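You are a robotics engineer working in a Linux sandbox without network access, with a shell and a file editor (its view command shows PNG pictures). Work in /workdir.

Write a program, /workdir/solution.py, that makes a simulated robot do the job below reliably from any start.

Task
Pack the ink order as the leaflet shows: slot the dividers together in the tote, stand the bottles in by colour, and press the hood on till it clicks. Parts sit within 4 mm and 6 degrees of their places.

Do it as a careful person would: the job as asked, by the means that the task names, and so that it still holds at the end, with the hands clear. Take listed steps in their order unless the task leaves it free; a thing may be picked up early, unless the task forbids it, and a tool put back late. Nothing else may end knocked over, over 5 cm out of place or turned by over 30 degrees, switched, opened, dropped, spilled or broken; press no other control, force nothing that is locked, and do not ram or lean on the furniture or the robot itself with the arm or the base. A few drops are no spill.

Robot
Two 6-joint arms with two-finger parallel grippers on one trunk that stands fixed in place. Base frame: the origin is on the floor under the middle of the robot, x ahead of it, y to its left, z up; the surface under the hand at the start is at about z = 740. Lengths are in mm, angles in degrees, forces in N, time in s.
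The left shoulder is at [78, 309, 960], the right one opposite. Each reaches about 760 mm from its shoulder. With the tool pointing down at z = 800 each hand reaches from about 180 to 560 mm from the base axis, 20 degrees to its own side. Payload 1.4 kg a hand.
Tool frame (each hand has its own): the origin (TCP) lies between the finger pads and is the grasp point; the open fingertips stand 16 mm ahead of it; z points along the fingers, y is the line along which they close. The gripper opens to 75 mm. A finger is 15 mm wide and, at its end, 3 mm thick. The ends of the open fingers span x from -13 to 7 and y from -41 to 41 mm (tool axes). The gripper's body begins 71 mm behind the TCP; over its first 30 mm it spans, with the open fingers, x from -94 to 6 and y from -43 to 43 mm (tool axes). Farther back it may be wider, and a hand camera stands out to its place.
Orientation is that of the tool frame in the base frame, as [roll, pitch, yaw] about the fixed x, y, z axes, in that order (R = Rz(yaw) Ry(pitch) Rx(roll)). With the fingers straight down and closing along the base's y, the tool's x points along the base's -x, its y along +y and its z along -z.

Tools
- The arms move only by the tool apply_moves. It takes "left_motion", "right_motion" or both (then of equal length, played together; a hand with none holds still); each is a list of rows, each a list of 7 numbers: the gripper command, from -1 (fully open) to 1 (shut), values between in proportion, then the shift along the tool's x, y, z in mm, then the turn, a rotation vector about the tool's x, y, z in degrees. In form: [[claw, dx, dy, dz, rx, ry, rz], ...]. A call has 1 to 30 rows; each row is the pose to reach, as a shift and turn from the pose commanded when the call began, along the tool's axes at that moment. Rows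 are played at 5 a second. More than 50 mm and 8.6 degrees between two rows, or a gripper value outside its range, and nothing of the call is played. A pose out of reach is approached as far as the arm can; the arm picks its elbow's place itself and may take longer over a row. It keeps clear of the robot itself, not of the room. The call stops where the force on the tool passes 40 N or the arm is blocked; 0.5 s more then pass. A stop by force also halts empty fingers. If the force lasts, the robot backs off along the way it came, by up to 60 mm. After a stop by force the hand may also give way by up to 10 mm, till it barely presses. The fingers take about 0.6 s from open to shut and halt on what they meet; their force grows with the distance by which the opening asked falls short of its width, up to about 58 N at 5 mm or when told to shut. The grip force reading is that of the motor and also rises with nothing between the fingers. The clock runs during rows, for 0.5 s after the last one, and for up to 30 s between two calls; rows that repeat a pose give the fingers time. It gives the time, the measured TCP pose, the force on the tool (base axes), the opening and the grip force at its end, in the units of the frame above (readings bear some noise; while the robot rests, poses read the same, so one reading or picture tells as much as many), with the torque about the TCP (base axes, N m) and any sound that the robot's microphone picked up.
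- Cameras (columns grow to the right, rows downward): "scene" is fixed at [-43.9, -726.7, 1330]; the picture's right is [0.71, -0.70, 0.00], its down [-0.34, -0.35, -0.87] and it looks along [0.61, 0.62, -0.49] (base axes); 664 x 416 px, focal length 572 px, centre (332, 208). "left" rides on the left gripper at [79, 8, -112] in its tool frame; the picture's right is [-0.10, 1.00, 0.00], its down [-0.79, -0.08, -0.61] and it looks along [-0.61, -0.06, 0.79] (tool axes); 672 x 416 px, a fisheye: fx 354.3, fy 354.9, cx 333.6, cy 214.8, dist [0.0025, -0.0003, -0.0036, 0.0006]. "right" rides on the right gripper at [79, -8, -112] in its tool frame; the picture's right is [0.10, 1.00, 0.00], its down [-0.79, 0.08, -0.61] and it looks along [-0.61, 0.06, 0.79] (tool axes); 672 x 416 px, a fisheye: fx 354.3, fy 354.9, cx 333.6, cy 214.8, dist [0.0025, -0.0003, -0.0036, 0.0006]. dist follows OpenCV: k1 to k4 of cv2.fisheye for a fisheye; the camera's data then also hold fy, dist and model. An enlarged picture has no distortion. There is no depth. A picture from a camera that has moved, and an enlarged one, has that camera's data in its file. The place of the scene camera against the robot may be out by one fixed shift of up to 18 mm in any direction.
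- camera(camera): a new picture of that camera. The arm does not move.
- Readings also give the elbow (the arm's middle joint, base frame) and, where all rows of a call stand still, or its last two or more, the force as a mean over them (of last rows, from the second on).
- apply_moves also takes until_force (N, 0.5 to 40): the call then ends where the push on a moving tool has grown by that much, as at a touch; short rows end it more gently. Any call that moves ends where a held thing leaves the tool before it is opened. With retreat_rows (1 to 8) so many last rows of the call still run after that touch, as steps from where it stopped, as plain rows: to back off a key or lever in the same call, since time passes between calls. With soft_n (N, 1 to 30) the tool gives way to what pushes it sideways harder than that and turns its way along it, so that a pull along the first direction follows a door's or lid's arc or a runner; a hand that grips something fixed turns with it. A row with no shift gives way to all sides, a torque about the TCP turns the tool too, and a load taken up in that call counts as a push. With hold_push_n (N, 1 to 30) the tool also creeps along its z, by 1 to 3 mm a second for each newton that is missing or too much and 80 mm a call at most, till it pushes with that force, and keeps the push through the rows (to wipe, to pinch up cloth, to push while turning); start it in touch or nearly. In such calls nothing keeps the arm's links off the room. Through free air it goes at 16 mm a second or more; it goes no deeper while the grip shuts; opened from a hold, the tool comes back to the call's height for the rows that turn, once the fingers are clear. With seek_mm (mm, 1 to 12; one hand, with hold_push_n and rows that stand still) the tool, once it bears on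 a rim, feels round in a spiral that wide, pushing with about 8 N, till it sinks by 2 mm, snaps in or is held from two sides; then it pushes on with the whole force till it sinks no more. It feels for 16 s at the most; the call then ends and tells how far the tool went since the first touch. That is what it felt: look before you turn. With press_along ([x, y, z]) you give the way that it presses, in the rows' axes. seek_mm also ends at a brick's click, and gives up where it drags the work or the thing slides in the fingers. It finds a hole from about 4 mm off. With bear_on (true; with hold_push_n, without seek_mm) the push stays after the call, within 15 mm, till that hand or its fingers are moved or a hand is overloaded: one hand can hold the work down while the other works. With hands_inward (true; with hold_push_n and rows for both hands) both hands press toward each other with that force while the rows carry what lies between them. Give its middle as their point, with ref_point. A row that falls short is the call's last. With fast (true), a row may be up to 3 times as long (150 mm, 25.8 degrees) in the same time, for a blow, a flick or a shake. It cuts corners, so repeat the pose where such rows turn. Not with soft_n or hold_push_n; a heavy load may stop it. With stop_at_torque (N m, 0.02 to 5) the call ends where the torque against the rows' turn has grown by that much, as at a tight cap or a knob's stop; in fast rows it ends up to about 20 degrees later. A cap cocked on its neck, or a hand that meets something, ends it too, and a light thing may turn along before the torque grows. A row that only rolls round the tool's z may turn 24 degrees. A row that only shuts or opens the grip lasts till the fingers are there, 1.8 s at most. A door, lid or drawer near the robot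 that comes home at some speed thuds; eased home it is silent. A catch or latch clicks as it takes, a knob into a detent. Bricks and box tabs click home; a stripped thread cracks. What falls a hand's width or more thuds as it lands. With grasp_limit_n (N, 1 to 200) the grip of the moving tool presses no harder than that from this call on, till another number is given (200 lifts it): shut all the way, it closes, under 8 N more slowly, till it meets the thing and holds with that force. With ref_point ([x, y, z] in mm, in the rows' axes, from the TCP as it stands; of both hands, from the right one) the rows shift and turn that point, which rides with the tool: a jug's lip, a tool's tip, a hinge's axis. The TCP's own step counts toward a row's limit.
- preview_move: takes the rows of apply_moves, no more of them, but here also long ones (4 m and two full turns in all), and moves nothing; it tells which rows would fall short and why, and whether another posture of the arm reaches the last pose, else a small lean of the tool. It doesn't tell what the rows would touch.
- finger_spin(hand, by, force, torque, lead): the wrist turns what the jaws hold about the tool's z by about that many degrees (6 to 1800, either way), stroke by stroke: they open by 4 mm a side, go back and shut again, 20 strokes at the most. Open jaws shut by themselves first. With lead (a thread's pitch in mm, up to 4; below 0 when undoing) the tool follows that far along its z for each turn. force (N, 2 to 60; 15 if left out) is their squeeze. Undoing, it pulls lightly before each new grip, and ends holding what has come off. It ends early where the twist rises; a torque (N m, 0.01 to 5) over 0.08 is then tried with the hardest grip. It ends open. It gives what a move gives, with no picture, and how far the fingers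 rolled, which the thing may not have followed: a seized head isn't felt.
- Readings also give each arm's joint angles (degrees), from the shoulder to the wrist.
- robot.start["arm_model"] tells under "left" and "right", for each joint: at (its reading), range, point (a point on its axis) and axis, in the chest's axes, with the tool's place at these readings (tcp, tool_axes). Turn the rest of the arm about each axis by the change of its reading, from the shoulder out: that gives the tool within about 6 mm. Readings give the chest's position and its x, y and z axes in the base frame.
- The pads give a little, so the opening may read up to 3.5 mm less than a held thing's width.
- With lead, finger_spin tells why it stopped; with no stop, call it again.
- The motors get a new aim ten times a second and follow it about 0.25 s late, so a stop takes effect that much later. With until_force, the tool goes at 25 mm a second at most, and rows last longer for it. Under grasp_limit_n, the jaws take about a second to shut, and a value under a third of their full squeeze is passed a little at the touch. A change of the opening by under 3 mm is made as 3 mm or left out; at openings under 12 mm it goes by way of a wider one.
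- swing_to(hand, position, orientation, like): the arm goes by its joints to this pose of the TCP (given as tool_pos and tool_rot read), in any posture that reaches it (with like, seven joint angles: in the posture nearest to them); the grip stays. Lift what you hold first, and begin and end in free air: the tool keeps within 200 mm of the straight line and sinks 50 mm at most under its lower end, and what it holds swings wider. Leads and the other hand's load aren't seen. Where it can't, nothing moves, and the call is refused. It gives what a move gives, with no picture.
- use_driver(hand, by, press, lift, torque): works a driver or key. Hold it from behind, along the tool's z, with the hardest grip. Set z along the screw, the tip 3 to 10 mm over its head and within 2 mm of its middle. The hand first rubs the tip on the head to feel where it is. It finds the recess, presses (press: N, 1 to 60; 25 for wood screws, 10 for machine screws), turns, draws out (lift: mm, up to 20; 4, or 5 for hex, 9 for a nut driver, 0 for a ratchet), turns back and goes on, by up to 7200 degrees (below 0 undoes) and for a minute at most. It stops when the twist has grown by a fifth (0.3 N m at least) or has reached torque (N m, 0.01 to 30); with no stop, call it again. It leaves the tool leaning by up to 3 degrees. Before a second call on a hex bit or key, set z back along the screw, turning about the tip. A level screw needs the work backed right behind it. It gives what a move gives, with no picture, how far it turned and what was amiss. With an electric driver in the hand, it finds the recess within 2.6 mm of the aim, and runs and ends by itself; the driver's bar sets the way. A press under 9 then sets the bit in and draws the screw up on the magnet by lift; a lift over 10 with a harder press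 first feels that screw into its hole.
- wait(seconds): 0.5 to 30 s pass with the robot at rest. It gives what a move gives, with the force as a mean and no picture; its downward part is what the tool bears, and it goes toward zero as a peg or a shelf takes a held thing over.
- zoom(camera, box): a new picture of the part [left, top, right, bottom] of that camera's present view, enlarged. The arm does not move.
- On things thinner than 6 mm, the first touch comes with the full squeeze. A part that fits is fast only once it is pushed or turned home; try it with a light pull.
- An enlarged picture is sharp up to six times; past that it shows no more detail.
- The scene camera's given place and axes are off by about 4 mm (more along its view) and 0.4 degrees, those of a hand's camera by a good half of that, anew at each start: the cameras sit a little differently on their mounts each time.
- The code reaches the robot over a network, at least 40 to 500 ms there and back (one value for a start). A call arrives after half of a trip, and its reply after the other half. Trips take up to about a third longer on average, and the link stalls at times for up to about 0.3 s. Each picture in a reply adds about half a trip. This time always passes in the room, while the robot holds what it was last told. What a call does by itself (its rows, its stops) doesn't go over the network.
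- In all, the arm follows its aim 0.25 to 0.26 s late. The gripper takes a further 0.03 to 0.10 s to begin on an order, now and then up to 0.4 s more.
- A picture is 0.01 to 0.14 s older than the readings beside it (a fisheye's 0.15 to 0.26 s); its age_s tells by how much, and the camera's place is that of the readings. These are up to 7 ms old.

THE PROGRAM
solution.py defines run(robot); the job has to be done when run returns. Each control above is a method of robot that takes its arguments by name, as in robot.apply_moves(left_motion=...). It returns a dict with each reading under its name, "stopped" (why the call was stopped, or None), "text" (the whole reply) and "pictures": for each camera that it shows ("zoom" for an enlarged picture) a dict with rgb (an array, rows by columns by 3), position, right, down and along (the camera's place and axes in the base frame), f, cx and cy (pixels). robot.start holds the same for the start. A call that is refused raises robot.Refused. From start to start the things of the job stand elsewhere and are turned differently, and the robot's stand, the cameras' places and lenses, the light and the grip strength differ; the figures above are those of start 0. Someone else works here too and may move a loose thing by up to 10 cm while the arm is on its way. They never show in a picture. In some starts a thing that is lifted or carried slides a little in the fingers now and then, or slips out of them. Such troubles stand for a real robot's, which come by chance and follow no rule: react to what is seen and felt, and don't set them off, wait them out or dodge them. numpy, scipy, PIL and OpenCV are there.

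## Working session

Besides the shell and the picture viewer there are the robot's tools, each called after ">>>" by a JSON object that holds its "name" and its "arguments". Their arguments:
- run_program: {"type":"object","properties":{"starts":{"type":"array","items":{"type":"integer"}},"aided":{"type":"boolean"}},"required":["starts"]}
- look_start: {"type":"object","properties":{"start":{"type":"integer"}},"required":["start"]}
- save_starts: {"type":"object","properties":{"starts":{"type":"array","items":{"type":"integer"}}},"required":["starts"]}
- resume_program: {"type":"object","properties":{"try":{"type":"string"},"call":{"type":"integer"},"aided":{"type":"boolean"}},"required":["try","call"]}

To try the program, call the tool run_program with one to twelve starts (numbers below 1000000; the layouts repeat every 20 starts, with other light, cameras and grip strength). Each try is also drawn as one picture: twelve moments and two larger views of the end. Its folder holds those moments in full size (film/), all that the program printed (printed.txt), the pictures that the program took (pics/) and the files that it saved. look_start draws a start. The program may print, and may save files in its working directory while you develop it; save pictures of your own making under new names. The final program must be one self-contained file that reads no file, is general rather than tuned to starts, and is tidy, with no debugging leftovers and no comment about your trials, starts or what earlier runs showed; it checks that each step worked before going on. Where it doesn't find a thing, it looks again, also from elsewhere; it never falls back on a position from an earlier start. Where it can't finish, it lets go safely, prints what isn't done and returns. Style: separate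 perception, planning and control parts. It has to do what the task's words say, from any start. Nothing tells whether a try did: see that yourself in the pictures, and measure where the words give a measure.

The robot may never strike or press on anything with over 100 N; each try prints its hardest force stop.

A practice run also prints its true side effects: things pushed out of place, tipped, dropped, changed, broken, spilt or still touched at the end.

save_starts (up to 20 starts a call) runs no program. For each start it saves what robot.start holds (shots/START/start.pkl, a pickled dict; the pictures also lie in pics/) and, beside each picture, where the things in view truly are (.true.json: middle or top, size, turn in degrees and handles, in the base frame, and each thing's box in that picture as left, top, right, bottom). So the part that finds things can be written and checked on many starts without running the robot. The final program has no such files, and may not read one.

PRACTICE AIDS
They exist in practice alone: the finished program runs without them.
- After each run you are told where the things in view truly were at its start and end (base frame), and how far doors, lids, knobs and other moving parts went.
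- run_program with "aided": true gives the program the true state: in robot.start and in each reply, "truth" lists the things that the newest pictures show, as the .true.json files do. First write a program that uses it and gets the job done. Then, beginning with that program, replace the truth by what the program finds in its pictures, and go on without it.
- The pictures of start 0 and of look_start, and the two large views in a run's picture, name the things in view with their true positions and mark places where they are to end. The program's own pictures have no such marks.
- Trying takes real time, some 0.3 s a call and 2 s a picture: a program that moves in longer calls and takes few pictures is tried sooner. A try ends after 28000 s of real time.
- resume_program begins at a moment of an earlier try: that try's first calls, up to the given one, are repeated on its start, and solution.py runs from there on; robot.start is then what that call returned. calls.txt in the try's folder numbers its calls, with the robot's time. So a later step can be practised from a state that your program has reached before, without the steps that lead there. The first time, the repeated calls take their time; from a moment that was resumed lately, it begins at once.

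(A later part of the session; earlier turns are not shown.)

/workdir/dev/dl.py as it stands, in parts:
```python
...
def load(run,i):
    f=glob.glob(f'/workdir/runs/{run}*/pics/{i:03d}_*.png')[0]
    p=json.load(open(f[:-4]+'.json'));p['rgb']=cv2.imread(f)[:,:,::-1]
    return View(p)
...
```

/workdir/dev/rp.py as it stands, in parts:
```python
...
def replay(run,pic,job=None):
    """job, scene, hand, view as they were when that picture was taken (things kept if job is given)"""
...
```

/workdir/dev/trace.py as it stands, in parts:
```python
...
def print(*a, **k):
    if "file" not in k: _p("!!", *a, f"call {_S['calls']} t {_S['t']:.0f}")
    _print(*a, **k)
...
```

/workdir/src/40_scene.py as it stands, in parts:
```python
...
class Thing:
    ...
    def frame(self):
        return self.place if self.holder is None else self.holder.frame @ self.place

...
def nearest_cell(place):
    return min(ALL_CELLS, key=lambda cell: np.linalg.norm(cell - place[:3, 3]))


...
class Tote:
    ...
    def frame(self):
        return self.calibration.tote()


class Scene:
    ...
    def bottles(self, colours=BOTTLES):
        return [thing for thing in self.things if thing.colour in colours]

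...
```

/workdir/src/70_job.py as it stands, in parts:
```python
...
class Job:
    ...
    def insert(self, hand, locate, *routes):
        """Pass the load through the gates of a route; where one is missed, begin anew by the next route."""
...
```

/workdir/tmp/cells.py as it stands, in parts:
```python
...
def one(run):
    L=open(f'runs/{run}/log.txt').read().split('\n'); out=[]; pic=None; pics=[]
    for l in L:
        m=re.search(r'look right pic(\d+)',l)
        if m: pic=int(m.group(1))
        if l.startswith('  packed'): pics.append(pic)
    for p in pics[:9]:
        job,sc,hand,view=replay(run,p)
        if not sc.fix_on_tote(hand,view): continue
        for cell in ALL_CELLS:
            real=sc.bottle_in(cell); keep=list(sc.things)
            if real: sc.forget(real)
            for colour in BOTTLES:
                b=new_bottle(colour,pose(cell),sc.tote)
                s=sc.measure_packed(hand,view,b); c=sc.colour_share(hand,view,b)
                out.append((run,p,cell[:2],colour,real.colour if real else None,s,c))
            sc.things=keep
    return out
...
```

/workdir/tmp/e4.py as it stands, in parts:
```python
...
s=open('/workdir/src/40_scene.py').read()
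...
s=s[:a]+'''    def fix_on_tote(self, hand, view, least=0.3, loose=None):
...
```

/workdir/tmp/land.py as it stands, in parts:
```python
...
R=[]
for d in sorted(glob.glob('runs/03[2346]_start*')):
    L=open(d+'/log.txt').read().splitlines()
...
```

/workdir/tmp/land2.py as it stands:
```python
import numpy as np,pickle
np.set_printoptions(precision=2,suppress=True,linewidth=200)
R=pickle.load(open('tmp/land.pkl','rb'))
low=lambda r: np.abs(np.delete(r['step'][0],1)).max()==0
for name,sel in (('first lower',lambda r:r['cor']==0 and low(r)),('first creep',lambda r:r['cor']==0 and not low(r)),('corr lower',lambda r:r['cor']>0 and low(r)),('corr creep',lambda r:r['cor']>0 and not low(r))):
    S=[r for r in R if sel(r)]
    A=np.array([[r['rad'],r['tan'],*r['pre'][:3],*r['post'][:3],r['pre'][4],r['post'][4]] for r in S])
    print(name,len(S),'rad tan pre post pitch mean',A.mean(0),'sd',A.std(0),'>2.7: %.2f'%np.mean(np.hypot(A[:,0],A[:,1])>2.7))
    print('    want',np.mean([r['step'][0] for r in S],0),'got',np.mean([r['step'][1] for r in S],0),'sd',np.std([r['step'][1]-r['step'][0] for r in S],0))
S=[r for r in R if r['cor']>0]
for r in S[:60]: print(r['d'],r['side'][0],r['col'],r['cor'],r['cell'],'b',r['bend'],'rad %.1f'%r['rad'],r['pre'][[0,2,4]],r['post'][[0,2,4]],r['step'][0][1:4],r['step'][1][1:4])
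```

>>> {"name": "run_program", "arguments": {"starts": [214,204,219,213,201,203,205,210], "aided": true}}

```text
start 214: the program ran to its end; ended at 1437 s after 733 calls; force stops 0; side effects: none; picture: runs/037_start214/film.png
truly, at the start (base frame, mm): short divider middle [469.0, 214.0, 782.0], turned 4.0 degrees; short divider middle [466.0, 252.0, 782.0], turned 4.0 degrees; short divider middle [463.0, 290.0, 782.0], turned 4.0 degrees; long divider middle [461.0, 328.0, 782.0], turned 4.0 degrees; long divider middle [458.0, 366.0, 782.0], turned 4.0 degrees; red ink bottle middle [500.0, -212.0, 791.0], turned -92.0 degrees; blue ink bottle middle [382.0, -143.0, 791.0], turned -44.0 degrees; blue ink bottle middle [346.0, -314.0, 791.0], turned -11.0 degrees; red ink bottle middle [589.0, -140.0, 791.0], turned -24.0 degrees; black ink bottle middle [370.0, -219.0, 791.0], turned 7.0 degrees; black ink bottle middle [519.0, -282.0, 791.0], turned 23.0 degrees; black ink bottle middle [424.0, -305.0, 791.0], turned 45.0 degrees; black ink bottle middle [590.0, -214.0, 791.0], turned 71.0 degrees; red ink bottle middle [522.0, -381.0, 791.0], turned 95.0 degrees; blue ink bottle middle [706.0, -340.0, 791.0], turned 130.0 degrees; blue ink bottle middle [477.0, -136.0, 791.0], turned 148.0 degrees
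truly, at the end (base frame, mm): short divider middle [533.0, 91.0, 784.0], turned 0.0 degrees; short divider middle [533.0, 41.0, 784.0], turned 1.0 degrees; short divider middle [533.0, -9.0, 784.0], turned -1.0 degrees; long divider middle [559.0, 41.0, 784.0], turned -90.0 degrees; long divider middle [509.0, 41.0, 784.0], turned -90.0 degrees; red ink bottle middle [584.0, 115.0, 799.0], turned -52.0 degrees; blue ink bottle middle [585.0, 65.0, 799.0], turned -18.0 degrees; blue ink bottle middle [485.0, 65.0, 799.0], turned 29.0 degrees; red ink bottle middle [585.0, -34.0, 799.0], turned -35.0 degrees; black ink bottle middle [534.0, 115.0, 799.0], turned 49.0 degrees; black ink bottle middle [533.0, -33.0, 799.0], turned 75.0 degrees; black ink bottle middle [535.0, 68.0, 799.0], turned 113.0 degrees; black ink bottle middle [535.0, 15.0, 799.0], turned 103.0 degrees; red ink bottle middle [484.0, -33.0, 799.0], turned 124.0 degrees; blue ink bottle middle [483.0, 15.0, 799.0], turned 145.0 degrees; blue ink bottle middle [583.0, 14.0, 799.0], turned 127.0 degrees
The order is packed.
calls 734 t 1436.4 cpu 291

start 204: the program ran to its end; ended at 1304 s after 750 calls; force stops 0; side effects: none; picture: runs/037_start204/film.png
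truly, at the start (base frame, mm): short divider middle [524.0, 104.0, 782.0], turned -2.0 degrees; short divider middle [525.0, 142.0, 782.0], turned -2.0 degrees; short divider middle [527.0, 180.0, 782.0], turned -2.0 degrees; long divider middle [528.0, 218.0, 782.0], turned -2.0 degrees; long divider middle [530.0, 256.0, 782.0], turned -2.0 degrees; red ink bottle middle [526.0, -315.0, 791.0], turned -89.0 degrees; blue ink bottle middle [352.0, -162.0, 791.0], turned -89.0 degrees; blue ink bottle middle [387.0, -488.0, 791.0], turned -44.0 degrees; red ink bottle middle [594.0, -235.0, 791.0], turned -21.0 degrees; black ink bottle middle [404.0, -278.0, 791.0], turned -5.0 degrees; black ink bottle middle [519.0, -389.0, 791.0], turned 23.0 degrees; black ink bottle middle [358.0, -362.0, 791.0], turned 37.0 degrees; black ink bottle middle [594.0, -310.0, 791.0], turned 74.0 degrees; red ink bottle middle [476.0, -472.0, 791.0], turned 111.0 degrees; blue ink bottle middle [715.0, -448.0, 791.0], turned 151.0 degrees; blue ink bottle middle [501.0, -232.0, 791.0], turned 138.0 degrees
truly, at the end (base frame, mm): short divider middle [535.0, -9.0, 784.0], turned 1.0 degrees; short divider middle [535.0, -60.0, 784.0], turned 0.0 degrees; short divider middle [535.0, -109.0, 784.0], turned -2.0 degrees; long divider middle [511.0, -59.0, 784.0], turned -90.0 degrees; long divider middle [560.0, -60.0, 784.0], turned -90.0 degrees; red ink bottle middle [485.0, -133.0, 799.0], turned -134.0 degrees; blue ink bottle middle [587.0, -84.0, 799.0], turned -80.0 degrees; blue ink bottle middle [485.0, -34.0, 799.0], turned 16.0 degrees; red ink bottle middle [586.0, 18.0, 799.0], turned -35.0 degrees; black ink bottle middle [536.0, -84.0, 799.0], turned 40.0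 degrees; black ink bottle middle [534.0, -34.0, 799.0], turned 95.0 degrees; black ink bottle middle [536.0, 18.0, 799.0], turned 81.0 degrees; black ink bottle middle [534.0, -135.0, 799.0], turned -167.0 degrees; red ink bottle middle [487.0, 16.0, 799.0], turned 162.0 degrees; blue ink bottle middle [485.0, -85.0, 799.0], turned -154.0 degrees; blue ink bottle middle [585.0, -33.0, 799.0], turned 157.0 degrees
Setback with the black bottles: the black bottle slipped out of the fingers.
Setback with the red bottles: the red bottle slipped out of the fingers.
The order is packed.
calls 751 t 1304.1 cpu 301

start 219: the program ran to its end; ended at 1316 s after 768 calls; force stops 0; side effects: none; picture: runs/037_start219/film.png
truly, at the start (base frame, mm): short divider middle [531.0, 111.0, 782.0], turned 6.0 degrees; short divider middle [527.0, 149.0, 782.0], turned 6.0 degrees; short divider middle [523.0, 187.0, 782.0], turned 6.0 degrees; long divider middle [519.0, 225.0, 782.0], turned 6.0 degrees; long divider middle [516.0, 263.0, 782.0], turned 6.0 degrees; red ink bottle middle [554.0, -312.0, 791.0], turned -101.0 degrees; blue ink bottle middle [366.0, -166.0, 791.0], turned -57.0 degrees; blue ink bottle middle [466.0, -479.0, 791.0], turned -55.0 degrees; red ink bottle middle [641.0, -236.0, 791.0], turned -30.0 degrees; black ink bottle middle [389.0, -252.0, 791.0], turned -20.0 degrees; black ink bottle middle [457.0, -299.0, 791.0], turned -11.0 degrees; black ink bottle middle [463.0, -402.0, 791.0], turned 49.0 degrees; black ink bottle middle [714.0, -319.0, 791.0], turned 56.0 degrees; red ink bottle middle [567.0, -481.0, 791.0], turned 91.0 degrees; blue ink bottle middle [715.0, -481.0, 791.0], turned 105.0 degrees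; blue ink bottle middle [526.0, -244.0, 791.0], turned 167.0 degrees
truly, at the end (base frame, mm): short divider middle [585.0, -110.0, 784.0], turned 1.0 degrees; short divider middle [585.0, -10.0, 784.0], turned 1.0 degrees; short divider middle [586.0, -60.0, 784.0], turned 0.0 degrees; long divider middle [560.0, -60.0, 784.0], turned -90.0 degrees; long divider middle [610.0, -60.0, 784.0], turned -90.0 degrees; red ink bottle middle [636.0, -132.0, 799.0], turned -91.0 degrees; blue ink bottle middle [535.0, -35.0, 799.0], turned -46.0 degrees; blue ink bottle middle [636.0, -85.0, 799.0], turned -24.0 degrees; red ink bottle middle [535.0, -135.0, 799.0], turned -22.0 degrees; black ink bottle middle [586.0, 15.0, 799.0], turned 1.0 degrees; black ink bottle middle [585.0, -37.0, 799.0], turned 47.0 degrees; black ink bottle middle [586.0, -85.0, 799.0], turned 125.0 degrees; black ink bottle middle [584.0, -135.0, 799.0], turned 98.0 degrees; red ink bottle middle [535.0, 15.0, 799.0], turned 166.0 degrees; blue ink bottle middle [534.0, -86.0, 799.0], turned 144.0 degrees; blue ink bottle middle [636.0, -35.0, 799.0], turned 168.0 degrees
Setback with the red bottles: the red bottle slipped out of the fingers.
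The order is packed.
calls 769 t 1315.9 cpu 326

start 213: the program ran to its end; ended at 1375 s after 765 calls; force stops 0; side effects: none; picture: runs/037_start213/film.png
truly, at the start (base frame, mm): short divider middle [546.0, 70.0, 782.0], turned -2.0 degrees; short divider middle [547.0, 108.0, 782.0], turned -2.0 degrees; short divider middle [549.0, 146.0, 782.0], turned -2.0 degrees; long divider middle [550.0, 184.0, 782.0], turned -2.0 degrees; long divider middle [551.0, 222.0, 782.0], turned -2.0 degrees; red ink bottle middle [509.0, -367.0, 791.0], turned -101.0 degrees; blue ink bottle middle [324.0, -192.0, 791.0], turned -30.0 degrees; blue ink bottle middle [444.0, -515.0, 791.0], turned -32.0 degrees; red ink bottle middle [600.0, -281.0, 791.0], turned -7.0 degrees; black ink bottle middle [408.0, -339.0, 791.0], turned -13.0 degrees; black ink bottle middle [515.0, -438.0, 791.0], turned 25.0 degrees; black ink bottle middle [384.0, -425.0, 791.0], turned 32.0 degrees; black ink bottle middle [620.0, -353.0, 791.0], turned 78.0 degrees; red ink bottle middle [515.0, -532.0, 791.0], turned 99.0 degrees; blue ink bottle middle [664.0, -544.0, 791.0], turned 110.0 degrees; blue ink bottle middle [487.0, -296.0, 791.0], turned 160.0 degrees
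truly, at the end (base frame, mm): short divider middle [534.0, -159.0, 784.0], turned 1.0 degrees; short divider middle [534.0, -59.0, 784.0], turned 2.0 degrees; short divider middle [534.0, -109.0, 784.0], turned 1.0 degrees; long divider middle [509.0, -109.0, 784.0], turned -90.0 degrees; long divider middle [559.0, -109.0, 784.0], turned -90.0 degrees; red ink bottle middle [485.0, -183.0, 799.0], turned -124.0 degrees; blue ink bottle middle [485.0, -85.0, 799.0], turned -37.0 degrees; blue ink bottle middle [586.0, -135.0, 799.0], turned 6.0 degrees; red ink bottle middle [585.0, -183.0, 799.0], turned 3.0 degrees; black ink bottle middle [534.0, -34.0, 799.0], turned 26.0 degrees; black ink bottle middle [533.0, -85.0, 799.0], turned 116.0 degrees; black ink bottle middle [533.0, -184.0, 799.0], turned -161.0 degrees; black ink bottle middle [533.0, -134.0, 799.0], turned 153.0 degrees; red ink bottle middle [586.0, -34.0, 799.0], turned 121.0 degrees; blue ink bottle middle [484.0, -135.0, 799.0], turned 147.0 degrees; blue ink bottle middle [583.0, -86.0, 799.0], turned -179.0 degrees
Setback with the black bottles: the black bottle slipped out of the fingers.
Setback with the black bottles: the black bottle slipped out of the fingers.
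The order is packed.
calls 766 t 1374.6 cpu 305

start 201: the program ran to its end; ended at 1201 s after 732 calls; force stops 0; side effects: none; picture: runs/037_start201/film.png
truly, at the start (base frame, mm): short divider middle [526.0, 156.0, 782.0], turned 7.0 degrees; short divider middle [522.0, 194.0, 782.0], turned 7.0 degrees; short divider middle [517.0, 232.0, 782.0], turned 7.0 degrees; long divider middle [512.0, 269.0, 782.0], turned 7.0 degrees; long divider middle [507.0, 307.0, 782.0], turned 7.0 degrees; red ink bottle middle [511.0, -264.0, 791.0], turned -87.0 degrees; blue ink bottle middle [328.0, -131.0, 791.0], turned -31.0 degrees; blue ink bottle middle [435.0, -421.0, 791.0], turned -42.0 degrees; red ink bottle middle [613.0, -183.0, 791.0], turned -4.0 degrees; black ink bottle middle [421.0, -195.0, 791.0], turned -31.0 degrees; black ink bottle middle [515.0, -343.0, 791.0], turned 25.0 degrees; black ink bottle middle [380.0, -303.0, 791.0], turned 77.0 degrees; black ink bottle middle [594.0, -266.0, 791.0], turned 82.0 degrees; red ink bottle middle [512.0, -438.0, 791.0], turned 112.0 degrees; blue ink bottle middle [666.0, -398.0, 791.0], turned 96.0 degrees; blue ink bottle middle [521.0, -197.0, 791.0], turned 145.0 degrees
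truly, at the end (base frame, mm): short divider middle [535.0, 41.0, 784.0], turned 2.0 degrees; short divider middle [534.0, -9.0, 784.0], turned 0.0 degrees; short divider middle [535.0, -59.0, 784.0], turned 0.0 degrees; long divider middle [510.0, -9.0, 784.0], turned -90.0 degrees; long divider middle [559.0, -9.0, 784.0], turned -90.0 degrees; red ink bottle middle [487.0, -84.0, 799.0], turned -122.0 degrees; blue ink bottle middle [484.0, 15.0, 799.0], turned -20.0 degrees; blue ink bottle middle [485.0, -34.0, 799.0], turned 30.0 degrees; red ink bottle middle [585.0, 66.0, 799.0], turned -11.0 degrees; black ink bottle middle [535.0, -83.0, 799.0], turned 22.0 degrees; black ink bottle middle [535.0, -34.0, 799.0], turned 92.0 degrees; black ink bottle middle [535.0, 67.0, 799.0], turned 114.0 degrees; black ink bottle middle [535.0, 16.0, 799.0], turned 135.0 degrees; red ink bottle middle [586.0, -84.0, 799.0], turned 175.0 degrees; blue ink bottle middle [586.0, 16.0, 799.0], turned 134.0 degrees; blue ink bottle middle [585.0, -33.0, 799.0], turned 154.0 degrees
The order is packed.
calls 733 t 1201.1 cpu 288

start 203: the program ran to its end; ended at 1298 s after 660 calls; force stops 0; side effects: none; picture: runs/037_start203/film.png
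truly, at the start (base frame, mm): short divider middle [522.0, 120.0, 782.0], turned 3.0 degrees; short divider middle [520.0, 158.0, 782.0], turned 3.0 degrees; short divider middle [518.0, 196.0, 782.0], turned 3.0 degrees; long divider middle [516.0, 234.0, 782.0], turned 3.0 degrees; long divider middle [514.0, 272.0, 782.0], turned 3.0 degrees; red ink bottle middle [504.0, -312.0, 791.0], turned -94.0 degrees; blue ink bottle middle [357.0, -145.0, 791.0], turned -39.0 degrees; blue ink bottle middle [326.0, -376.0, 791.0], turned -45.0 degrees; red ink bottle middle [669.0, -205.0, 791.0], turned 10.0 degrees; black ink bottle middle [376.0, -230.0, 791.0], turned -23.0 degrees; black ink bottle middle [515.0, -393.0, 791.0], turned 18.0 degrees; black ink bottle middle [436.0, -310.0, 791.0], turned 62.0 degrees; black ink bottle middle [652.0, -305.0, 791.0], turned 90.0 degrees; red ink bottle middle [421.0, -420.0, 791.0], turned 76.0 degrees; blue ink bottle middle [562.0, -489.0, 791.0], turned 84.0 degrees; blue ink bottle middle [528.0, -242.0, 791.0], turned 128.0 degrees
truly, at the end (base frame, mm): short divider middle [534.0, -9.0, 784.0], turned 1.0 degrees; short divider middle [534.0, -58.0, 784.0], turned 0.0 degrees; short divider middle [534.0, -109.0, 784.0], turned -1.0 degrees; long divider middle [510.0, -59.0, 784.0], turned -90.0 degrees; long divider middle [559.0, -59.0, 784.0], turned -90.0 degrees; red ink bottle middle [584.0, -135.0, 799.0], turned -74.0 degrees; blue ink bottle middle [584.0, -33.0, 799.0], turned -41.0 degrees; blue ink bottle middle [483.0, -85.0, 799.0], turned 2.0 degrees; red ink bottle middle [485.0, 15.0, 799.0], turned 73.0 degrees; black ink bottle middle [534.0, -33.0, 799.0], turned 35.0 degrees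; black ink bottle middle [535.0, -83.0, 799.0], turned 96.0 degrees; black ink bottle middle [534.0, 16.0, 799.0], turned 92.0 degrees; black ink bottle middle [535.0, -135.0, 799.0], turned 140.0 degrees; red ink bottle middle [587.0, 16.0, 799.0], turned 93.0 degrees; blue ink bottle middle [485.0, -34.0, 799.0], turned 136.0 degrees; blue ink bottle middle [584.0, -85.0, 799.0], turned 173.0 degrees
The order is packed.
calls 661 t 1297.9 cpu 264

start 205: the program ran to its end; ended at 1272 s after 704 calls; force stops 0; side effects: none; picture: runs/037_start205/film.png
truly, at the start (base frame, mm): short divider middle [538.0, 155.0, 782.0], turned -7.0 degrees; short divider middle [543.0, 193.0, 782.0], turned -7.0 degrees; short divider middle [548.0, 231.0, 782.0], turned -7.0 degrees; long divider middle [552.0, 269.0, 782.0], turned -7.0 degrees; long divider middle [557.0, 306.0, 782.0], turned -7.0 degrees; red ink bottle middle [508.0, -263.0, 791.0], turned -95.0 degrees; blue ink bottle middle [378.0, -137.0, 791.0], turned -62.0 degrees; blue ink bottle middle [356.0, -277.0, 791.0], turned -55.0 degrees; red ink bottle middle [607.0, -180.0, 791.0], turned -1.0 degrees; black ink bottle middle [439.0, -248.0, 791.0], turned -13.0 degrees; black ink bottle middle [515.0, -338.0, 791.0], turned 25.0 degrees; black ink bottle middle [435.0, -328.0, 791.0], turned 45.0 degrees; black ink bottle middle [579.0, -262.0, 791.0], turned 78.0 degrees; red ink bottle middle [466.0, -416.0, 791.0], turned 92.0 degrees; blue ink bottle middle [559.0, -452.0, 791.0], turned 129.0 degrees; blue ink bottle middle [536.0, -191.0, 791.0], turned 145.0 degrees
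truly, at the end (base frame, mm): short divider middle [534.0, 40.0, 784.0], turned 3.0 degrees; short divider middle [535.0, -10.0, 784.0], turned 1.0 degrees; short divider middle [534.0, -60.0, 784.0], turned 1.0 degrees; long divider middle [559.0, -9.0, 784.0], turned -90.0 degrees; long divider middle [509.0, -11.0, 784.0], turned -90.0 degrees; red ink bottle middle [485.0, -83.0, 799.0], turned -136.0 degrees; blue ink bottle middle [484.0, -34.0, 799.0], turned -131.0 degrees; blue ink bottle middle [585.0, -33.0, 799.0], turned -26.0 degrees; red ink bottle middle [587.0, 66.0, 799.0], turned -12.0 degrees; black ink bottle middle [535.0, 65.0, 799.0], turned 17.0 degrees; black ink bottle middle [533.0, -34.0, 799.0], turned 103.0 degrees; black ink bottle middle [534.0, -85.0, 799.0], turned 68.0 degrees; black ink bottle middle [535.0, 17.0, 799.0], turned 150.0 degrees; red ink bottle middle [584.0, -84.0, 799.0], turned 161.0 degrees; blue ink bottle middle [484.0, 14.0, 799.0], turned -173.0 degrees; blue ink bottle middle [583.0, 15.0, 799.0], turned 164.0 degrees
The order is packed.
calls 705 t 1272.3 cpu 284

start 210: the program ran to its end; ended at 1429 s after 738 calls; force stops 0; side effects: none; picture: runs/037_start210/film.png
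truly, at the start (base frame, mm): short divider middle [520.0, 162.0, 782.0], turned 9.0 degrees; short divider middle [514.0, 200.0, 782.0], turned 9.0 degrees; short divider middle [509.0, 237.0, 782.0], turned 9.0 degrees; long divider middle [503.0, 275.0, 782.0], turned 9.0 degrees; long divider middle [497.0, 312.0, 782.0], turned 9.0 degrees; red ink bottle middle [521.0, -267.0, 791.0], turned -89.0 degrees; blue ink bottle middle [370.0, -162.0, 791.0], turned -79.0 degrees; blue ink bottle middle [363.0, -354.0, 791.0], turned -28.0 degrees; red ink bottle middle [642.0, -196.0, 791.0], turned -13.0 degrees; black ink bottle middle [344.0, -240.0, 791.0], turned -33.0 degrees; black ink bottle middle [518.0, -333.0, 791.0], turned 11.0 degrees; black ink bottle middle [439.0, -325.0, 791.0], turned 73.0 degrees; black ink bottle middle [681.0, -283.0, 791.0], turned 72.0 degrees; red ink bottle middle [493.0, -454.0, 791.0], turned 108.0 degrees; blue ink bottle middle [646.0, -435.0, 791.0], turned 138.0 degrees; blue ink bottle middle [546.0, -182.0, 791.0], turned 139.0 degrees
truly, at the end (base frame, mm): short divider middle [535.0, 41.0, 784.0], turned -1.0 degrees; short divider middle [535.0, -9.0, 784.0], turned -1.0 degrees; short divider middle [535.0, -59.0, 784.0], turned -2.0 degrees; long divider middle [511.0, -9.0, 784.0], turned -90.0 degrees; long divider middle [560.0, -10.0, 784.0], turned -90.0 degrees; red ink bottle middle [486.0, 65.0, 799.0], turned -47.0 degrees; blue ink bottle middle [585.0, -35.0, 799.0], turned -56.0 degrees; blue ink bottle middle [588.0, 17.0, 799.0], turned 13.0 degrees; red ink bottle middle [486.0, -83.0, 799.0], turned 42.0 degrees; black ink bottle middle [537.0, 15.0, 799.0], turned 2.0 degrees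; black ink bottle middle [535.0, -34.0, 799.0], turned 82.0 degrees; black ink bottle middle [536.0, 68.0, 799.0], turned 114.0 degrees; black ink bottle middle [536.0, -85.0, 799.0], turned 101.0 degrees; red ink bottle middle [588.0, 65.0, 799.0], turned 127.0 degrees; blue ink bottle middle [484.0, -34.0, 799.0], turned 176.0 degrees; blue ink bottle middle [485.0, 15.0, 799.0], turned 168.0 degrees
The order is packed.
calls 739 t 1428.8 cpu 372
```

```bash
cd /workdir && sed -i "s#runs/03\[2346\]_start\*#runs/037_start*#" tmp/land.py && python tmp/land.py && python tmp/land2.py | head -8; for d in runs/037_start*; do echo $d; grep "  packed" $d/log.txt | tail -1; done; ls runs/037_start210 | grep -v "^o[0-9]" | head -20
```

```text
167
first 96 rad tan pre post mean [-0.05  0.3  -0.29  0.08  5.41  0.    0.06  1.44] sd [1.47 0.9  1.1  0.63 1.65 1.01 0.75 1.  ] >2.7: 0.10
corr 71 rad tan pre post mean [-0.24  0.28 -0.11  0.01  6.25 -0.15  0.1   0.99] sd [1.26 0.86 0.86 0.64 2.07 1.15 0.78 1.19] >2.7: 0.11
left 16 rad tan pre post mean [-0.53  0.16 -0.19 -0.11  5.63 -0.09  0.09  0.81] sd [1.15 0.91 0.71 0.48 1.92 0.79 0.65 1.05] >2.7: 0.19
near 63 rad tan pre post mean [-0.33  0.21 -0.23 -0.03  6.01 -0.19  0.03  1.38] sd [1.2  0.81 1.25 0.6  1.72 1.09 0.56 0.82] >2.7: 0.06
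mid 37 rad tan pre post mean [ 0.79  0.37 -0.19  0.23  5.44  0.12 -0.02  1.58] sd [1.22 1.   0.71 0.61 1.61 0.9  0.93 0.78] >2.7: 0.14
far 67 rad tan pre post mean [-0.45  0.32 -0.22  0.02  5.71 -0.05  0.19  0.94] sd [1.43 0.87 0.89 0.67 2.13 1.13 0.81 1.39] >2.7: 0.13
[[ 1.    0.04  0.16  0.12 -0.18  0.41 -0.02  0.34 -0.17  0.1 ]
 [ 0.04  1.    0.13  0.21 -0.11  0.01  0.24 -0.04  0.02  0.11]]
last step want/got [ 0.    0.7   0.   -0.01  0.   -0.  ] [ 0.01  0.5   0.05 -0.06 -0.01  0.  ] [0.06 0.17 0.17 0.21 0.09 0.07]
per start mean sd [-0.1   0.31 -0.03] [0.37 0.21 0.28] within [1.36 0.84 1.37]
first lower 89 rad tan pre post pitch mean [-0.05  0.27 -0.25  0.1   5.47 -0.01  0.07  1.34  0.79  0.72] sd [1.49 0.92 0.66 0.53 1.58 1.04 0.76 0.98 0.66 0.71] >2.7: 0.11
    want [0.  0.7 0.  0.  0.  0. ] got [ 0.01  0.47  0.07 -0.09  0.01  0.01] sd [0.05 0.13 0.17 0.19 0.07 0.07]
first creep 7 rad tan pre post pitch mean [ 0.01  0.58 -0.83 -0.19  4.64  0.11  0.01  2.69  0.83  0.56] sd [1.33 0.49 3.28 1.38 2.26 0.48 0.49 0.22 1.22 0.53] >2.7: 0.00
    want [ 0.    0.06  0.   -0.24  0.1   0.12] got [ 0.04  0.19  0.12 -0.25  0.09  0.12] sd [0.08 0.2  0.2  0.27 0.1  0.13]
corr lower 68 rad tan pre post pitch mean [-0.22  0.24 -0.14  0.01  6.27 -0.15  0.12  0.97  0.08  0.12] sd [1.26 0.83 0.77 0.66 1.99 1.15 0.8  1.2  0.55 0.59] >2.7: 0.10
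    want [0.  0.8 0.  0.  0.  0. ] got [-0.    0.6   0.02 -0.02 -0.02 -0.  ] sd [0.05 0.15 0.17 0.21 0.1  0.06]
corr creep 3 rad tan pre post pitch mean [-0.8   1.04  0.77 -0.17  5.7  -0.2  -0.2   1.3   0.27  0.27] sd [0.93 1.12 1.78 0.05 3.26 1.1  0.22 0.98 0.37 0.33] >2.7: 0.33
    want [ 0.    0.05  0.    0.07 -0.2  -0.44] got [-0.03  0.2  -0.08  0.37 -0.25 -0.36] sd [0.08 0.2  0.06 0.15 0.03 0.08]
runs/037_start201
  packed blu[-0.6 -1.3 0.0] bla[0.7 0.0 0.1] bla[0.1 0.7 0.2] bla[0.3 -0.1 0.1] bla[1.2 0.5 0.1] blu[-0.2 -0.4 0.0] blu[0.4 0.5 0.1] blu[0.1 -0.7 0.5] red[0.5 -0.3 0.8] red[2.5 -0.4 1.1] red[-0.3 -1.0 -0.5] red[0.7 0.5 0.2]
runs/037_start203
  packed red[-0.2 -0.5 -0.0] bla[0.3 1.0 0.1] bla[-0.2 0.3 0.1] bla[-0.7 1.3 0.1] bla[1.2 -1.5 0.2] red[1.7 0.8 1.6] blu[-1.3 1.1 0.0] blu[-0.2 -0.9 -0.1] blu[0.5 -0.0 0.5] blu[-1.3 -0.7 0.2] red[1.7 -0.6 0.2] red[-0.5 -1.7 0.4]
runs/037_start204
  packed bla[0.2 -0.2 0.1] bla[-0.4 -1.1 0.0] bla[0.6 -0.2 0.1] bla[-1.5 0.3 0.0] blu[0.2 -1.0 0.2] red[0.8 -0.6 0.5] blu[0.6 -0.2 0.1] blu[-1.9 0.3 -0.1] blu[-0.0 -0.4 0.3] red[-0.7 1.0 -0.1] red[0.8 -0.6 0.1] red[-0.6 -0.0 1.2]
runs/037_start205
  packed bla[0.3 0.8 0.3] red[-1.3 -0.9 -0.4] bla[-1.5 0.4 -0.0] bla[0.1 -1.2 -0.1] bla[-0.3 -0.3 0.0] blu[-1.1 -0.2 0.5] blu[-2.5 0.1 -0.4] blu[-0.3 -1.5 -0.0] blu[-0.1 0.6 0.1] red[-0.3 0.3 1.3] red[-1.1 0.0 0.4] red[0.9 -1.0 -0.2]
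runs/037_start210
  packed bla[0.8 -1.3 0.2] bla[0.4 -0.1 0.0] bla[-0.2 1.7 0.3] bla[0.5 0.1 -0.1] blu[-0.9 -1.2 -0.4] blu[0.5 -0.1 0.1] blu[-1.5 -0.1 0.2] blu[-0.8 -0.7 0.0] red[0.3 0.6 1.4] red[-0.3 -1.8 -0.5] red[1.1 -1.6 -0.5] red[-0.5 -1.5 0.2]
runs/037_start213
  packed bla[-1.4 0.7 0.0] bla[-1.1 -0.3 0.0] bla[-0.9 -0.8 -0.2] bla[-0.4 -0.1 0.1] blu[-0.1 -0.7 0.1] blu[0.8 -0.6 0.0] blu[-0.7 -0.5 0.4] blu[-1.9 -0.8 -0.6] red[-2.1 -1.7 -0.6] red[0.5 0.8 0.8] red[0.6 -1.1 -0.2] red[-0.2 0.1 1.6]
runs/037_start214
  packed bla[0.5 -0.3 0.1] bla[-0.7 0.7 0.2] bla[-0.3 1.7 0.2] bla[-0.2 -1.4 -0.2] blu[-0.5 -0.6 -0.1] blu[-2.3 -2.0 -0.5] blu[0.0 -1.2 0.1] blu[-1.1 -0.8 0.2] red[-0.5 -0.6 -0.1] red[-0.4 0.0 1.6] red[-1.0 -1.0 -0.9] red[0.1 -0.6 0.6]
runs/037_start219
  packed bla[-0.4 0.1 0.0] bla[0.9 0.0 0.1] bla[-0.7 -1.5 -0.2] bla[-0.2 -0.9 -0.2] blu[-1.7 -1.5 0.3] blu[-0.3 -0.5 0.2] blu[-0.4 0.1 -0.2] blu[0.6 -0.9 0.0] red[-1.1 -1.3 -0.8] red[0.5 2.0 0.8] red[-0.8 -0.4 0.0] red[-1.0 -1.2 1.3]
calls.txt
ev.pkl
film
film.png
log.txt
pics
printed.txt
snap.pkl
solution.py
truth.pkl/workdir/tmp/land.py:25: DeprecationWarning: Arrays of 2-dimensional vectors are deprecated. Use arrays of 3-dimensional vectors instead. (deprecated in NumPy 2.0)
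  if len(gates)>=2: R.append(dict(d=d[5:],side=side,cor=int(g.group(2)),cell=cell,e=e,rad=e@out,tan=np.cross(out,e),pre=gates[-2],post=gates[-1],r=r,bend=bend,step=steps[-1],col=g.group(1)))
```

```bash
cd /workdir && python - <<'EOF'
import pickle
T=pickle.load(open('runs/037_start210/truth.pkl','rb'))
ks=sorted(T);print(len(ks),ks[-5:])
for t in T[ks[-1]]: print(t)
print(T[ks[-8]][:3])
EOF
grep -n "packed\|== press_hood\|== take_hood" runs/037_start210/log.txt | tail -5; sed -n 1,60p dev/rp.py
```

```text
627 [(316, True), (317, False), (317, True), (318, False), (318, True)]
{'name': 'short divider', 'centre': [535.0, 41.0, 784.0], 'size': [147.0, 3.0, 72.0], 'yaw': -1.0, 'tilt': 0, 'foot_top_z': [748.0, 820.0]}
{'name': 'short divider', 'centre': [535.0, -9.0, 784.0], 'size': [147.0, 3.0, 72.0], 'yaw': -1.0, 'tilt': 0, 'foot_top_z': [748.0, 820.0]}
{'name': 'short divider', 'centre': [535.0, -59.0, 784.0], 'size': [147.0, 3.0, 72.0], 'yaw': -2.0, 'tilt': 0, 'foot_top_z': [748.0, 820.0]}
{'name': 'long divider', 'centre': [511.0, -9.0, 784.0], 'size': [197.0, 3.0, 72.0], 'yaw': -90.0, 'tilt': 0, 'foot_top_z': [748.0, 820.0]}
{'name': 'long divider', 'centre': [560.0, -10.0, 784.0], 'size': [197.0, 3.0, 72.0], 'yaw': -90.0, 'tilt': 0, 'foot_top_z': [748.0, 820.0]}
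{'name': 'red ink bottle', 'centre': [486.0, 65.0, 799.0], 'size': [43.0, 43.0, 102.0], 'yaw': -48.0, 'tilt': 0, 'foot_top_z': [748.0, 850.0]}
{'name': 'blue ink bottle', 'centre': [585.0, -35.0, 799.0], 'size': [43.0, 43.0, 102.0], 'yaw': -56.0, 'tilt': 0, 'foot_top_z': [748.0, 850.0]}
{'name': 'blue ink bottle', 'centre': [588.0, 17.0, 799.0], 'size': [43.0, 43.0, 102.0], 'yaw': 13.0, 'tilt': 0, 'foot_top_z': [748.0, 850.0]}
{'name': 'red ink bottle', 'centre': [486.0, -83.0, 799.0], 'size': [43.0, 43.0, 102.0], 'yaw': 42.0, 'tilt': 0, 'foot_top_z': [748.0, 850.0]}
{'name': 'black ink bottle', 'centre': [536.0, 15.0, 799.0], 'size': [43.0, 43.0, 102.0], 'yaw': 2.0, 'tilt': 0, 'foot_top_z': [748.0, 850.0]}
{'name': 'black ink bottle', 'centre': [535.0, -34.0, 799.0], 'size': [43.0, 43.0, 102.0], 'yaw': 82.0, 'tilt': 0, 'foot_top_z': [748.0, 850.0]}
{'name': 'black ink bottle', 'centre': [535.0, 68.0, 799.0], 'size': [43.0, 43.0, 102.0], 'yaw': 114.0, 'tilt': 0, 'foot_top_z': [748.0, 850.0]}
{'name': 'black ink bottle', 'centre': [536.0, -85.0, 799.0], 'size': [43.0, 43.0, 102.0], 'yaw': 101.0, 'tilt': 0, 'foot_top_z': [748.0, 850.0]}
{'name': 'red ink bottle', 'centre': [588.0, 65.0, 799.0], 'size': [43.0, 43.0, 102.0], 'yaw': 127.0, 'tilt': 0, 'foot_top_z': [748.0, 850.0]}
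{'name': 'blue ink bottle', 'centre': [484.0, -34.0, 799.0], 'size': [43.0, 43.0, 102.0], 'yaw': 176.0, 'tilt': 0, 'foot_top_z': [748.0, 850.0]}
{'name': 'blue ink bottle', 'centre': [485.0, 15.0, 799.0], 'size': [43.0, 43.0, 102.0], 'yaw': 168.0, 'tilt': 0, 'foot_top_z': [748.0, 850.0]}
[{'name': 'short divider', 'centre': [535.0, 41.0, 784.0], 'size': [147.0, 3.0, 72.0], 'yaw': -1.0, 'tilt': 0, 'foot_top_z': [748.0, 820.0]}, {'name': 'short divider', 'centre': [535.0, -9.0, 784.0], 'size': [147.0, 3.0, 72.0], 'yaw': -1.0, 'tilt': 0, 'foot_top_z': [748.0, 820.0]}, {'name': 'short divider', 'centre': [535.0, -59.0, 784.0], 'size': [147.0, 3.0, 72.0], 'yaw': -2.0, 'tilt': 0, 'foot_top_z': [748.0, 820.0]}]
2209:  packed bla[0.8 -1.3 0.2] bla[0.4 -0.1 0.0] bla[-0.2 1.7 0.3] bla[0.5 0.1 -0.1] blu[-0.9 -1.2 -0.4] blu[0.5 -0.1 0.1] blu[-1.5 -0.1 0.2] blu[-0.8 -0.7 0.0] red[0.3 0.6 1.4] red[-0.3 -1.8 -0.5] red[1.1 -1.6 -0.5] red[-0.5 -1.5 0.2]
2220:== take_hood hood call 696 t 1309
2235:== take_hood done: hood in tote frame [100.7 462.7 104.6 0.4 0.2 -0.7] base [638.2 446.4 844.6]
2288:== press_hood call 724 t 1379
2312:!! The order is packed. call 739 t 1429
import sys;sys.path.insert(0,'/workdir/dev')
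from dl import *
class _R: pass
_C={}
def _load(run):
    if run not in _C:
        d='/workdir/runs/'+run
        _C[run]=pickle.load(open(d+'/snap.pkl','rb'))+(sorted(glob.glob(d+'/pics/*_zoom.png'),key=lambda f:int(f.split('/')[-1].split('_')[0])),)
    return _C[run]
def picture(run,pic):
    f=_load(run)[3][pic-1];p=json.load(open(f[:-4]+'.json'));p['rgb']=cv2.imread(f)[:,:,::-1];return View(p)
def replay(run,pic,job=None):
    """job, scene, hand, view as they were when that picture was taken (things kept if job is given)"""
    snaps,start,pics,_=_load(run);side,s=snaps[pic];new=job is None
    if new:
        r=_R();r.start={**start,'pictures':pics};job=Job(r)
    sc=job.scene;c=sc.calibration;c.state,c.doubt,c.last=s['state'].copy(),s['doubt'].copy(),dict(s['last'])
    for k,h in s['hands'].items(): vars(sc.hands[k]).update(h)
    for name,colour,place,kind,di in s['things'] if new else ():
        t=sc.dividers[di] if di is not None else sc.rack if name=='rack' else sc.hood if name=='hood' else new_bottle(colour,place)
        t.place=place;t.holder={None:None,'tote':sc.tote,'rack':sc.rack,**sc.hands}[kind];sc.add(t)
        if kind in sc.hands: sc.hands[kind].load=t
    return job,sc,sc.hands[side],picture(run,pic)
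def show(sc): return ' '.join(b.name[:3]+'~'*int(is_lying(b.frame))+str(np.round(b.middle[:2]).astype(int)) for b in sc.bottles())
```

```bash
cd /workdir && export OMP_NUM_THREADS=1 && cat > tmp/bias.py <<'EOF'
import sys;sys.path.insert(0,'/workdir/dev')
from rp import *
import rp,re,collections
np.set_printoptions(precision=2,suppress=True,linewidth=200)
rows=[]
for d in sorted(glob.glob('runs/037_start*')):
    run=d[5:];T=pickle.load(open(d+'/truth.pkl','rb'))
    L=open(d+'/log.txt').read().splitlines()
    i=max(k for k,l in enumerate(L) if l.startswith('  packed'))
    pic=int([re.search(r'pic(\d+)',l).group(1) for l in L[:i] if l.startswith('    look')][-1])
    job,sc,hand,view=replay(run,pic+1)
    t=T[(pic,True)]
    sh=np.array([x['centre'][:2] for x in t if x['name']=='short divider']);lo=np.array([x['centre'][:2] for x in t if x['name']=='long divider'])
    tote=np.r_[sh,lo].mean(0)
    last=T[max(T)]
    out=[]
    for x in t:
        if 'bottle' not in x['name']: continue
        p=np.array(x['centre'][:2])-tote
        b=min(sc.bottles(),key=lambda b:np.linalg.norm(b.place[:2,3]-p))
        cell=np.array(nearest_cell(b.place)[:2])
        rows.append([*cell,*(p-cell),*(b.place[:2,3]-cell)])
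    A=np.array(rows[-11:]);print(run,'tote',tote,'est tote',sc.tote.frame[:2,3],'truth mean',A[:,2:4].mean(0),'est-truth',(A[:,4:]-A[:,2:4]).mean(0),'max true %.1f'%np.hypot(*A[:,2:4].T).max())
A=np.array(rows)
for x in (-50,0,50):
    for y in (-75,-25,25,75):
        S=A[(A[:,0]==x)&(A[:,1]==y)]
        if len(S): print(x,y,len(S),'true',S[:,2:4].mean(0),'sd',S[:,2:4].std(0),'est-true',(S[:,4:]-S[:,2:4]).mean(0),(S[:,4:]-S[:,2:4]).std(0))
print(np.polyfit(A[:,2],A[:,4],1),np.polyfit(A[:,3],A[:,5],1))
EOF
python tmp/bias.py
```

```text
037_start201 tote [534.2  -8.8] est tote [536.92  -0.95] truth mean [ 0.8  -0.02] est-truth [-0.36 -0.2 ] max true 2.8
037_start203 tote [534.2 -59. ] est tote [528.44 -60.78] truth mean [ 0.16 -0.18] est-truth [-0.24 -0.01] max true 2.8
037_start204 tote [534.8 -59.4] est tote [538.06 -50.79] truth mean [0.47 0.95] est-truth [-0.73 -1.14] max true 3.6
037_start205 tote [534. -10.] est tote [526.63 -17.07] truth mean [0.18 1.  ] est-truth [-0.71 -1.18] max true 3.2
037_start210 tote [535.4  -9. ] est tote [529.9  -14.63] truth mean [ 0.42 -0.09] est-truth [-0.43 -0.31] max true 2.8
037_start213 tote [ 534. -109.] est tote [ 530.69 -113.09] truth mean [-0.36 -0.09] est-truth [-0.07 -0.2 ] max true 2.2
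037_start214 tote [533.8  40.8] est tote [531.45  51.25] truth mean [ 0.02 -0.16] est-truth [-0.55 -0.35] max true 2.5
037_start219 tote [584.8 -59.8] est tote [591.51 -58.72] truth mean [0.11 0.07] est-truth [-0.43 -0.51] max true 3.0
-50 -75 7 true [0.29 0.89] sd [1.13 0.75] est-true [-0.22 -0.96] [0.23 0.5 ]
-50 -25 8 true [-0.65 -0.35] sd [0.84 0.66] est-true [-0.24 -0.36] [0.28 0.43]
-50 25 8 true [ 0.1 -0.6] sd [0.33 0.55] est-true [-0.28 -0.2 ] [0.12 0.37]
-50 75 4 true [ 0.7  -0.45] sd [0.91 0.59] est-true [-0.83 -0.33] [0.49 0.58]
0 -75 8 true [-0.15  0.15] sd [0.74 0.86] est-true [ 0.27 -0.52] [0.24 0.35]
0 -25 8 true [0.23 0.27] sd [1.14 0.6 ] est-true [-0.18 -0.08] [0.52 0.5 ]
0 25 8 true [-0.02  0.4 ] sd [0.74 1.32] est-true [-0.37 -0.12] [0.27 0.79]
0 75 8 true [0.1  0.53] sd [0.64 1.05] est-true [-0.26 -0.75] [0.4  0.81]
50 -75 6 true [0.5  0.63] sd [0.53 1.19] est-true [-0.53 -0.61] [0.32 0.33]
50 -25 8 true [ 0.48 -0.1 ] sd [1.15 1.12] est-true [-0.61 -0.5 ] [0.49 0.43]
50 25 8 true [0.1  0.27] sd [1.47 0.87] est-true [-1.12 -0.3 ] [0.72 0.58]
50 75 7 true [1.51 0.49] sd [1.2  1.29] est-true [-1.21 -1.26] [0.67 0.73]
[ 0.67 -0.37] [ 0.62 -0.42]
```

```bash
cd /workdir && export OMP_NUM_THREADS=1 && cat > tmp/bias2.py <<'EOF'
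import pickle,glob,re,numpy as np
np.set_printoptions(precision=2,suppress=True,linewidth=200)
def vec(s): return np.array([float(x) for x in s.split()])
rows=[]
for d in sorted(glob.glob('runs/037_start*')):
    T=pickle.load(open(d+'/truth.pkl','rb'));pic=0
    for l in open(d+'/log.txt').read().splitlines():
        if l.startswith('    look'): pic=int(re.search(r'pic(\d+)',l).group(1))
        g=re.match(r'  stands (\w+) (\d+) \[([^\]]*)\] \[([^\]]*)\]',l)
        if g:
            t=T[(pic,True)];cell=vec(g.group(3));e=vec(g.group(4))[:2]
            dv=np.array([x['centre'][:2] for x in t if 'divider' in x['name']])
            if len(dv)<5: continue
            tote=dv.mean(0)
            P=np.array([x['centre'][:2] for x in t if 'bottle' in x['name']])-tote-cell
            p=P[np.argmin(np.hypot(*P.T))]
            if np.hypot(*p)<8: rows.append([*cell,*p,*e])
A=np.array(rows);print(len(A))
for x in (-50,0,50):
    for y in (-75,-25,25,75):
        S=A[(A[:,0]==x)&(A[:,1]==y)]
        if len(S): print(x,y,len(S),'true',S[:,2:4].mean(0),'sd',S[:,2:4].std(0),'est-true',(S[:,4:]-S[:,2:4]).mean(0),(S[:,4:]-S[:,2:4]).std(0))
print(np.polyfit(A[:,2],A[:,4],1),np.polyfit(A[:,3],A[:,5],1))
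t,e=np.hypot(*A[:,2:4].T),np.hypot(*A[:,4:].T)
for th in (2.0,2.2,2.4,2.7): print(th,'rate %.2f'%np.mean(e>th),'largest true left',np.sort(t[e<=th])[-5:])
print(np.sort(t)[-12:])
EOF
python tmp/bias2.py
```

```text
152
-50 -75 14 true [0.29 0.91] sd [1.26 0.78] est-true [-0.31 -0.03] [0.35 0.58]
-50 -25 16 true [-0.62 -0.41] sd [1.05 0.71] est-true [-0.24  0.14] [0.43 0.48]
-50 25 16 true [-0.22 -0.4 ] sd [0.73 1.18] est-true [-0.24  0.14] [0.23 0.66]
-50 75 8 true [0.23 0.05] sd [0.98 0.63] est-true [-0.46 -0.39] [0.35 0.74]
0 -75 9 true [0.11 0.02] sd [1.24 0.76] est-true [ 0.23 -0.33] [0.45 0.43]
0 -25 10 true [0.72 0.4 ] sd [1.32 0.46] est-true [0.1 0.7] [0.39 0.51]
0 25 10 true [0.1 0.5] sd [0.96 0.97] est-true [0.43 0.69] [0.35 0.6 ]
0 75 8 true [0.17 0.6 ] sd [0.61 1.37] est-true [-0.12  0.14] [0.59 0.74]
50 -75 12 true [0.67 0.35] sd [1.11 1.03] est-true [-1.13 -0.14] [0.67 0.52]
50 -25 18 true [-0.52 -0.36] sd [1.59 1.31] est-true [-0.19  0.36] [0.6  0.43]
50 25 16 true [-0.27 -0.15] sd [1.47 1.01] est-true [-0.12  0.27] [0.48 0.32]
50 75 15 true [-0.09  0.48] sd [1.94 1.06] est-true [-0.39 -0.03] [1.54 0.67]
[ 0.78 -0.23] [0.84 0.16]
2.0 rate 0.25 largest true left [2.41 2.47 3.   3.01 3.21]
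2.2 rate 0.22 largest true left [2.47 2.72 3.   3.01 3.21]
2.4 rate 0.18 largest true left [3.   3.01 3.05 3.21 3.22]
2.7 rate 0.11 largest true left [3.05 3.12 3.21 3.22 3.69]
[3.01 3.03 3.05 3.12 3.21 3.22 3.31 3.4  3.69 3.81 3.84 3.84]
```

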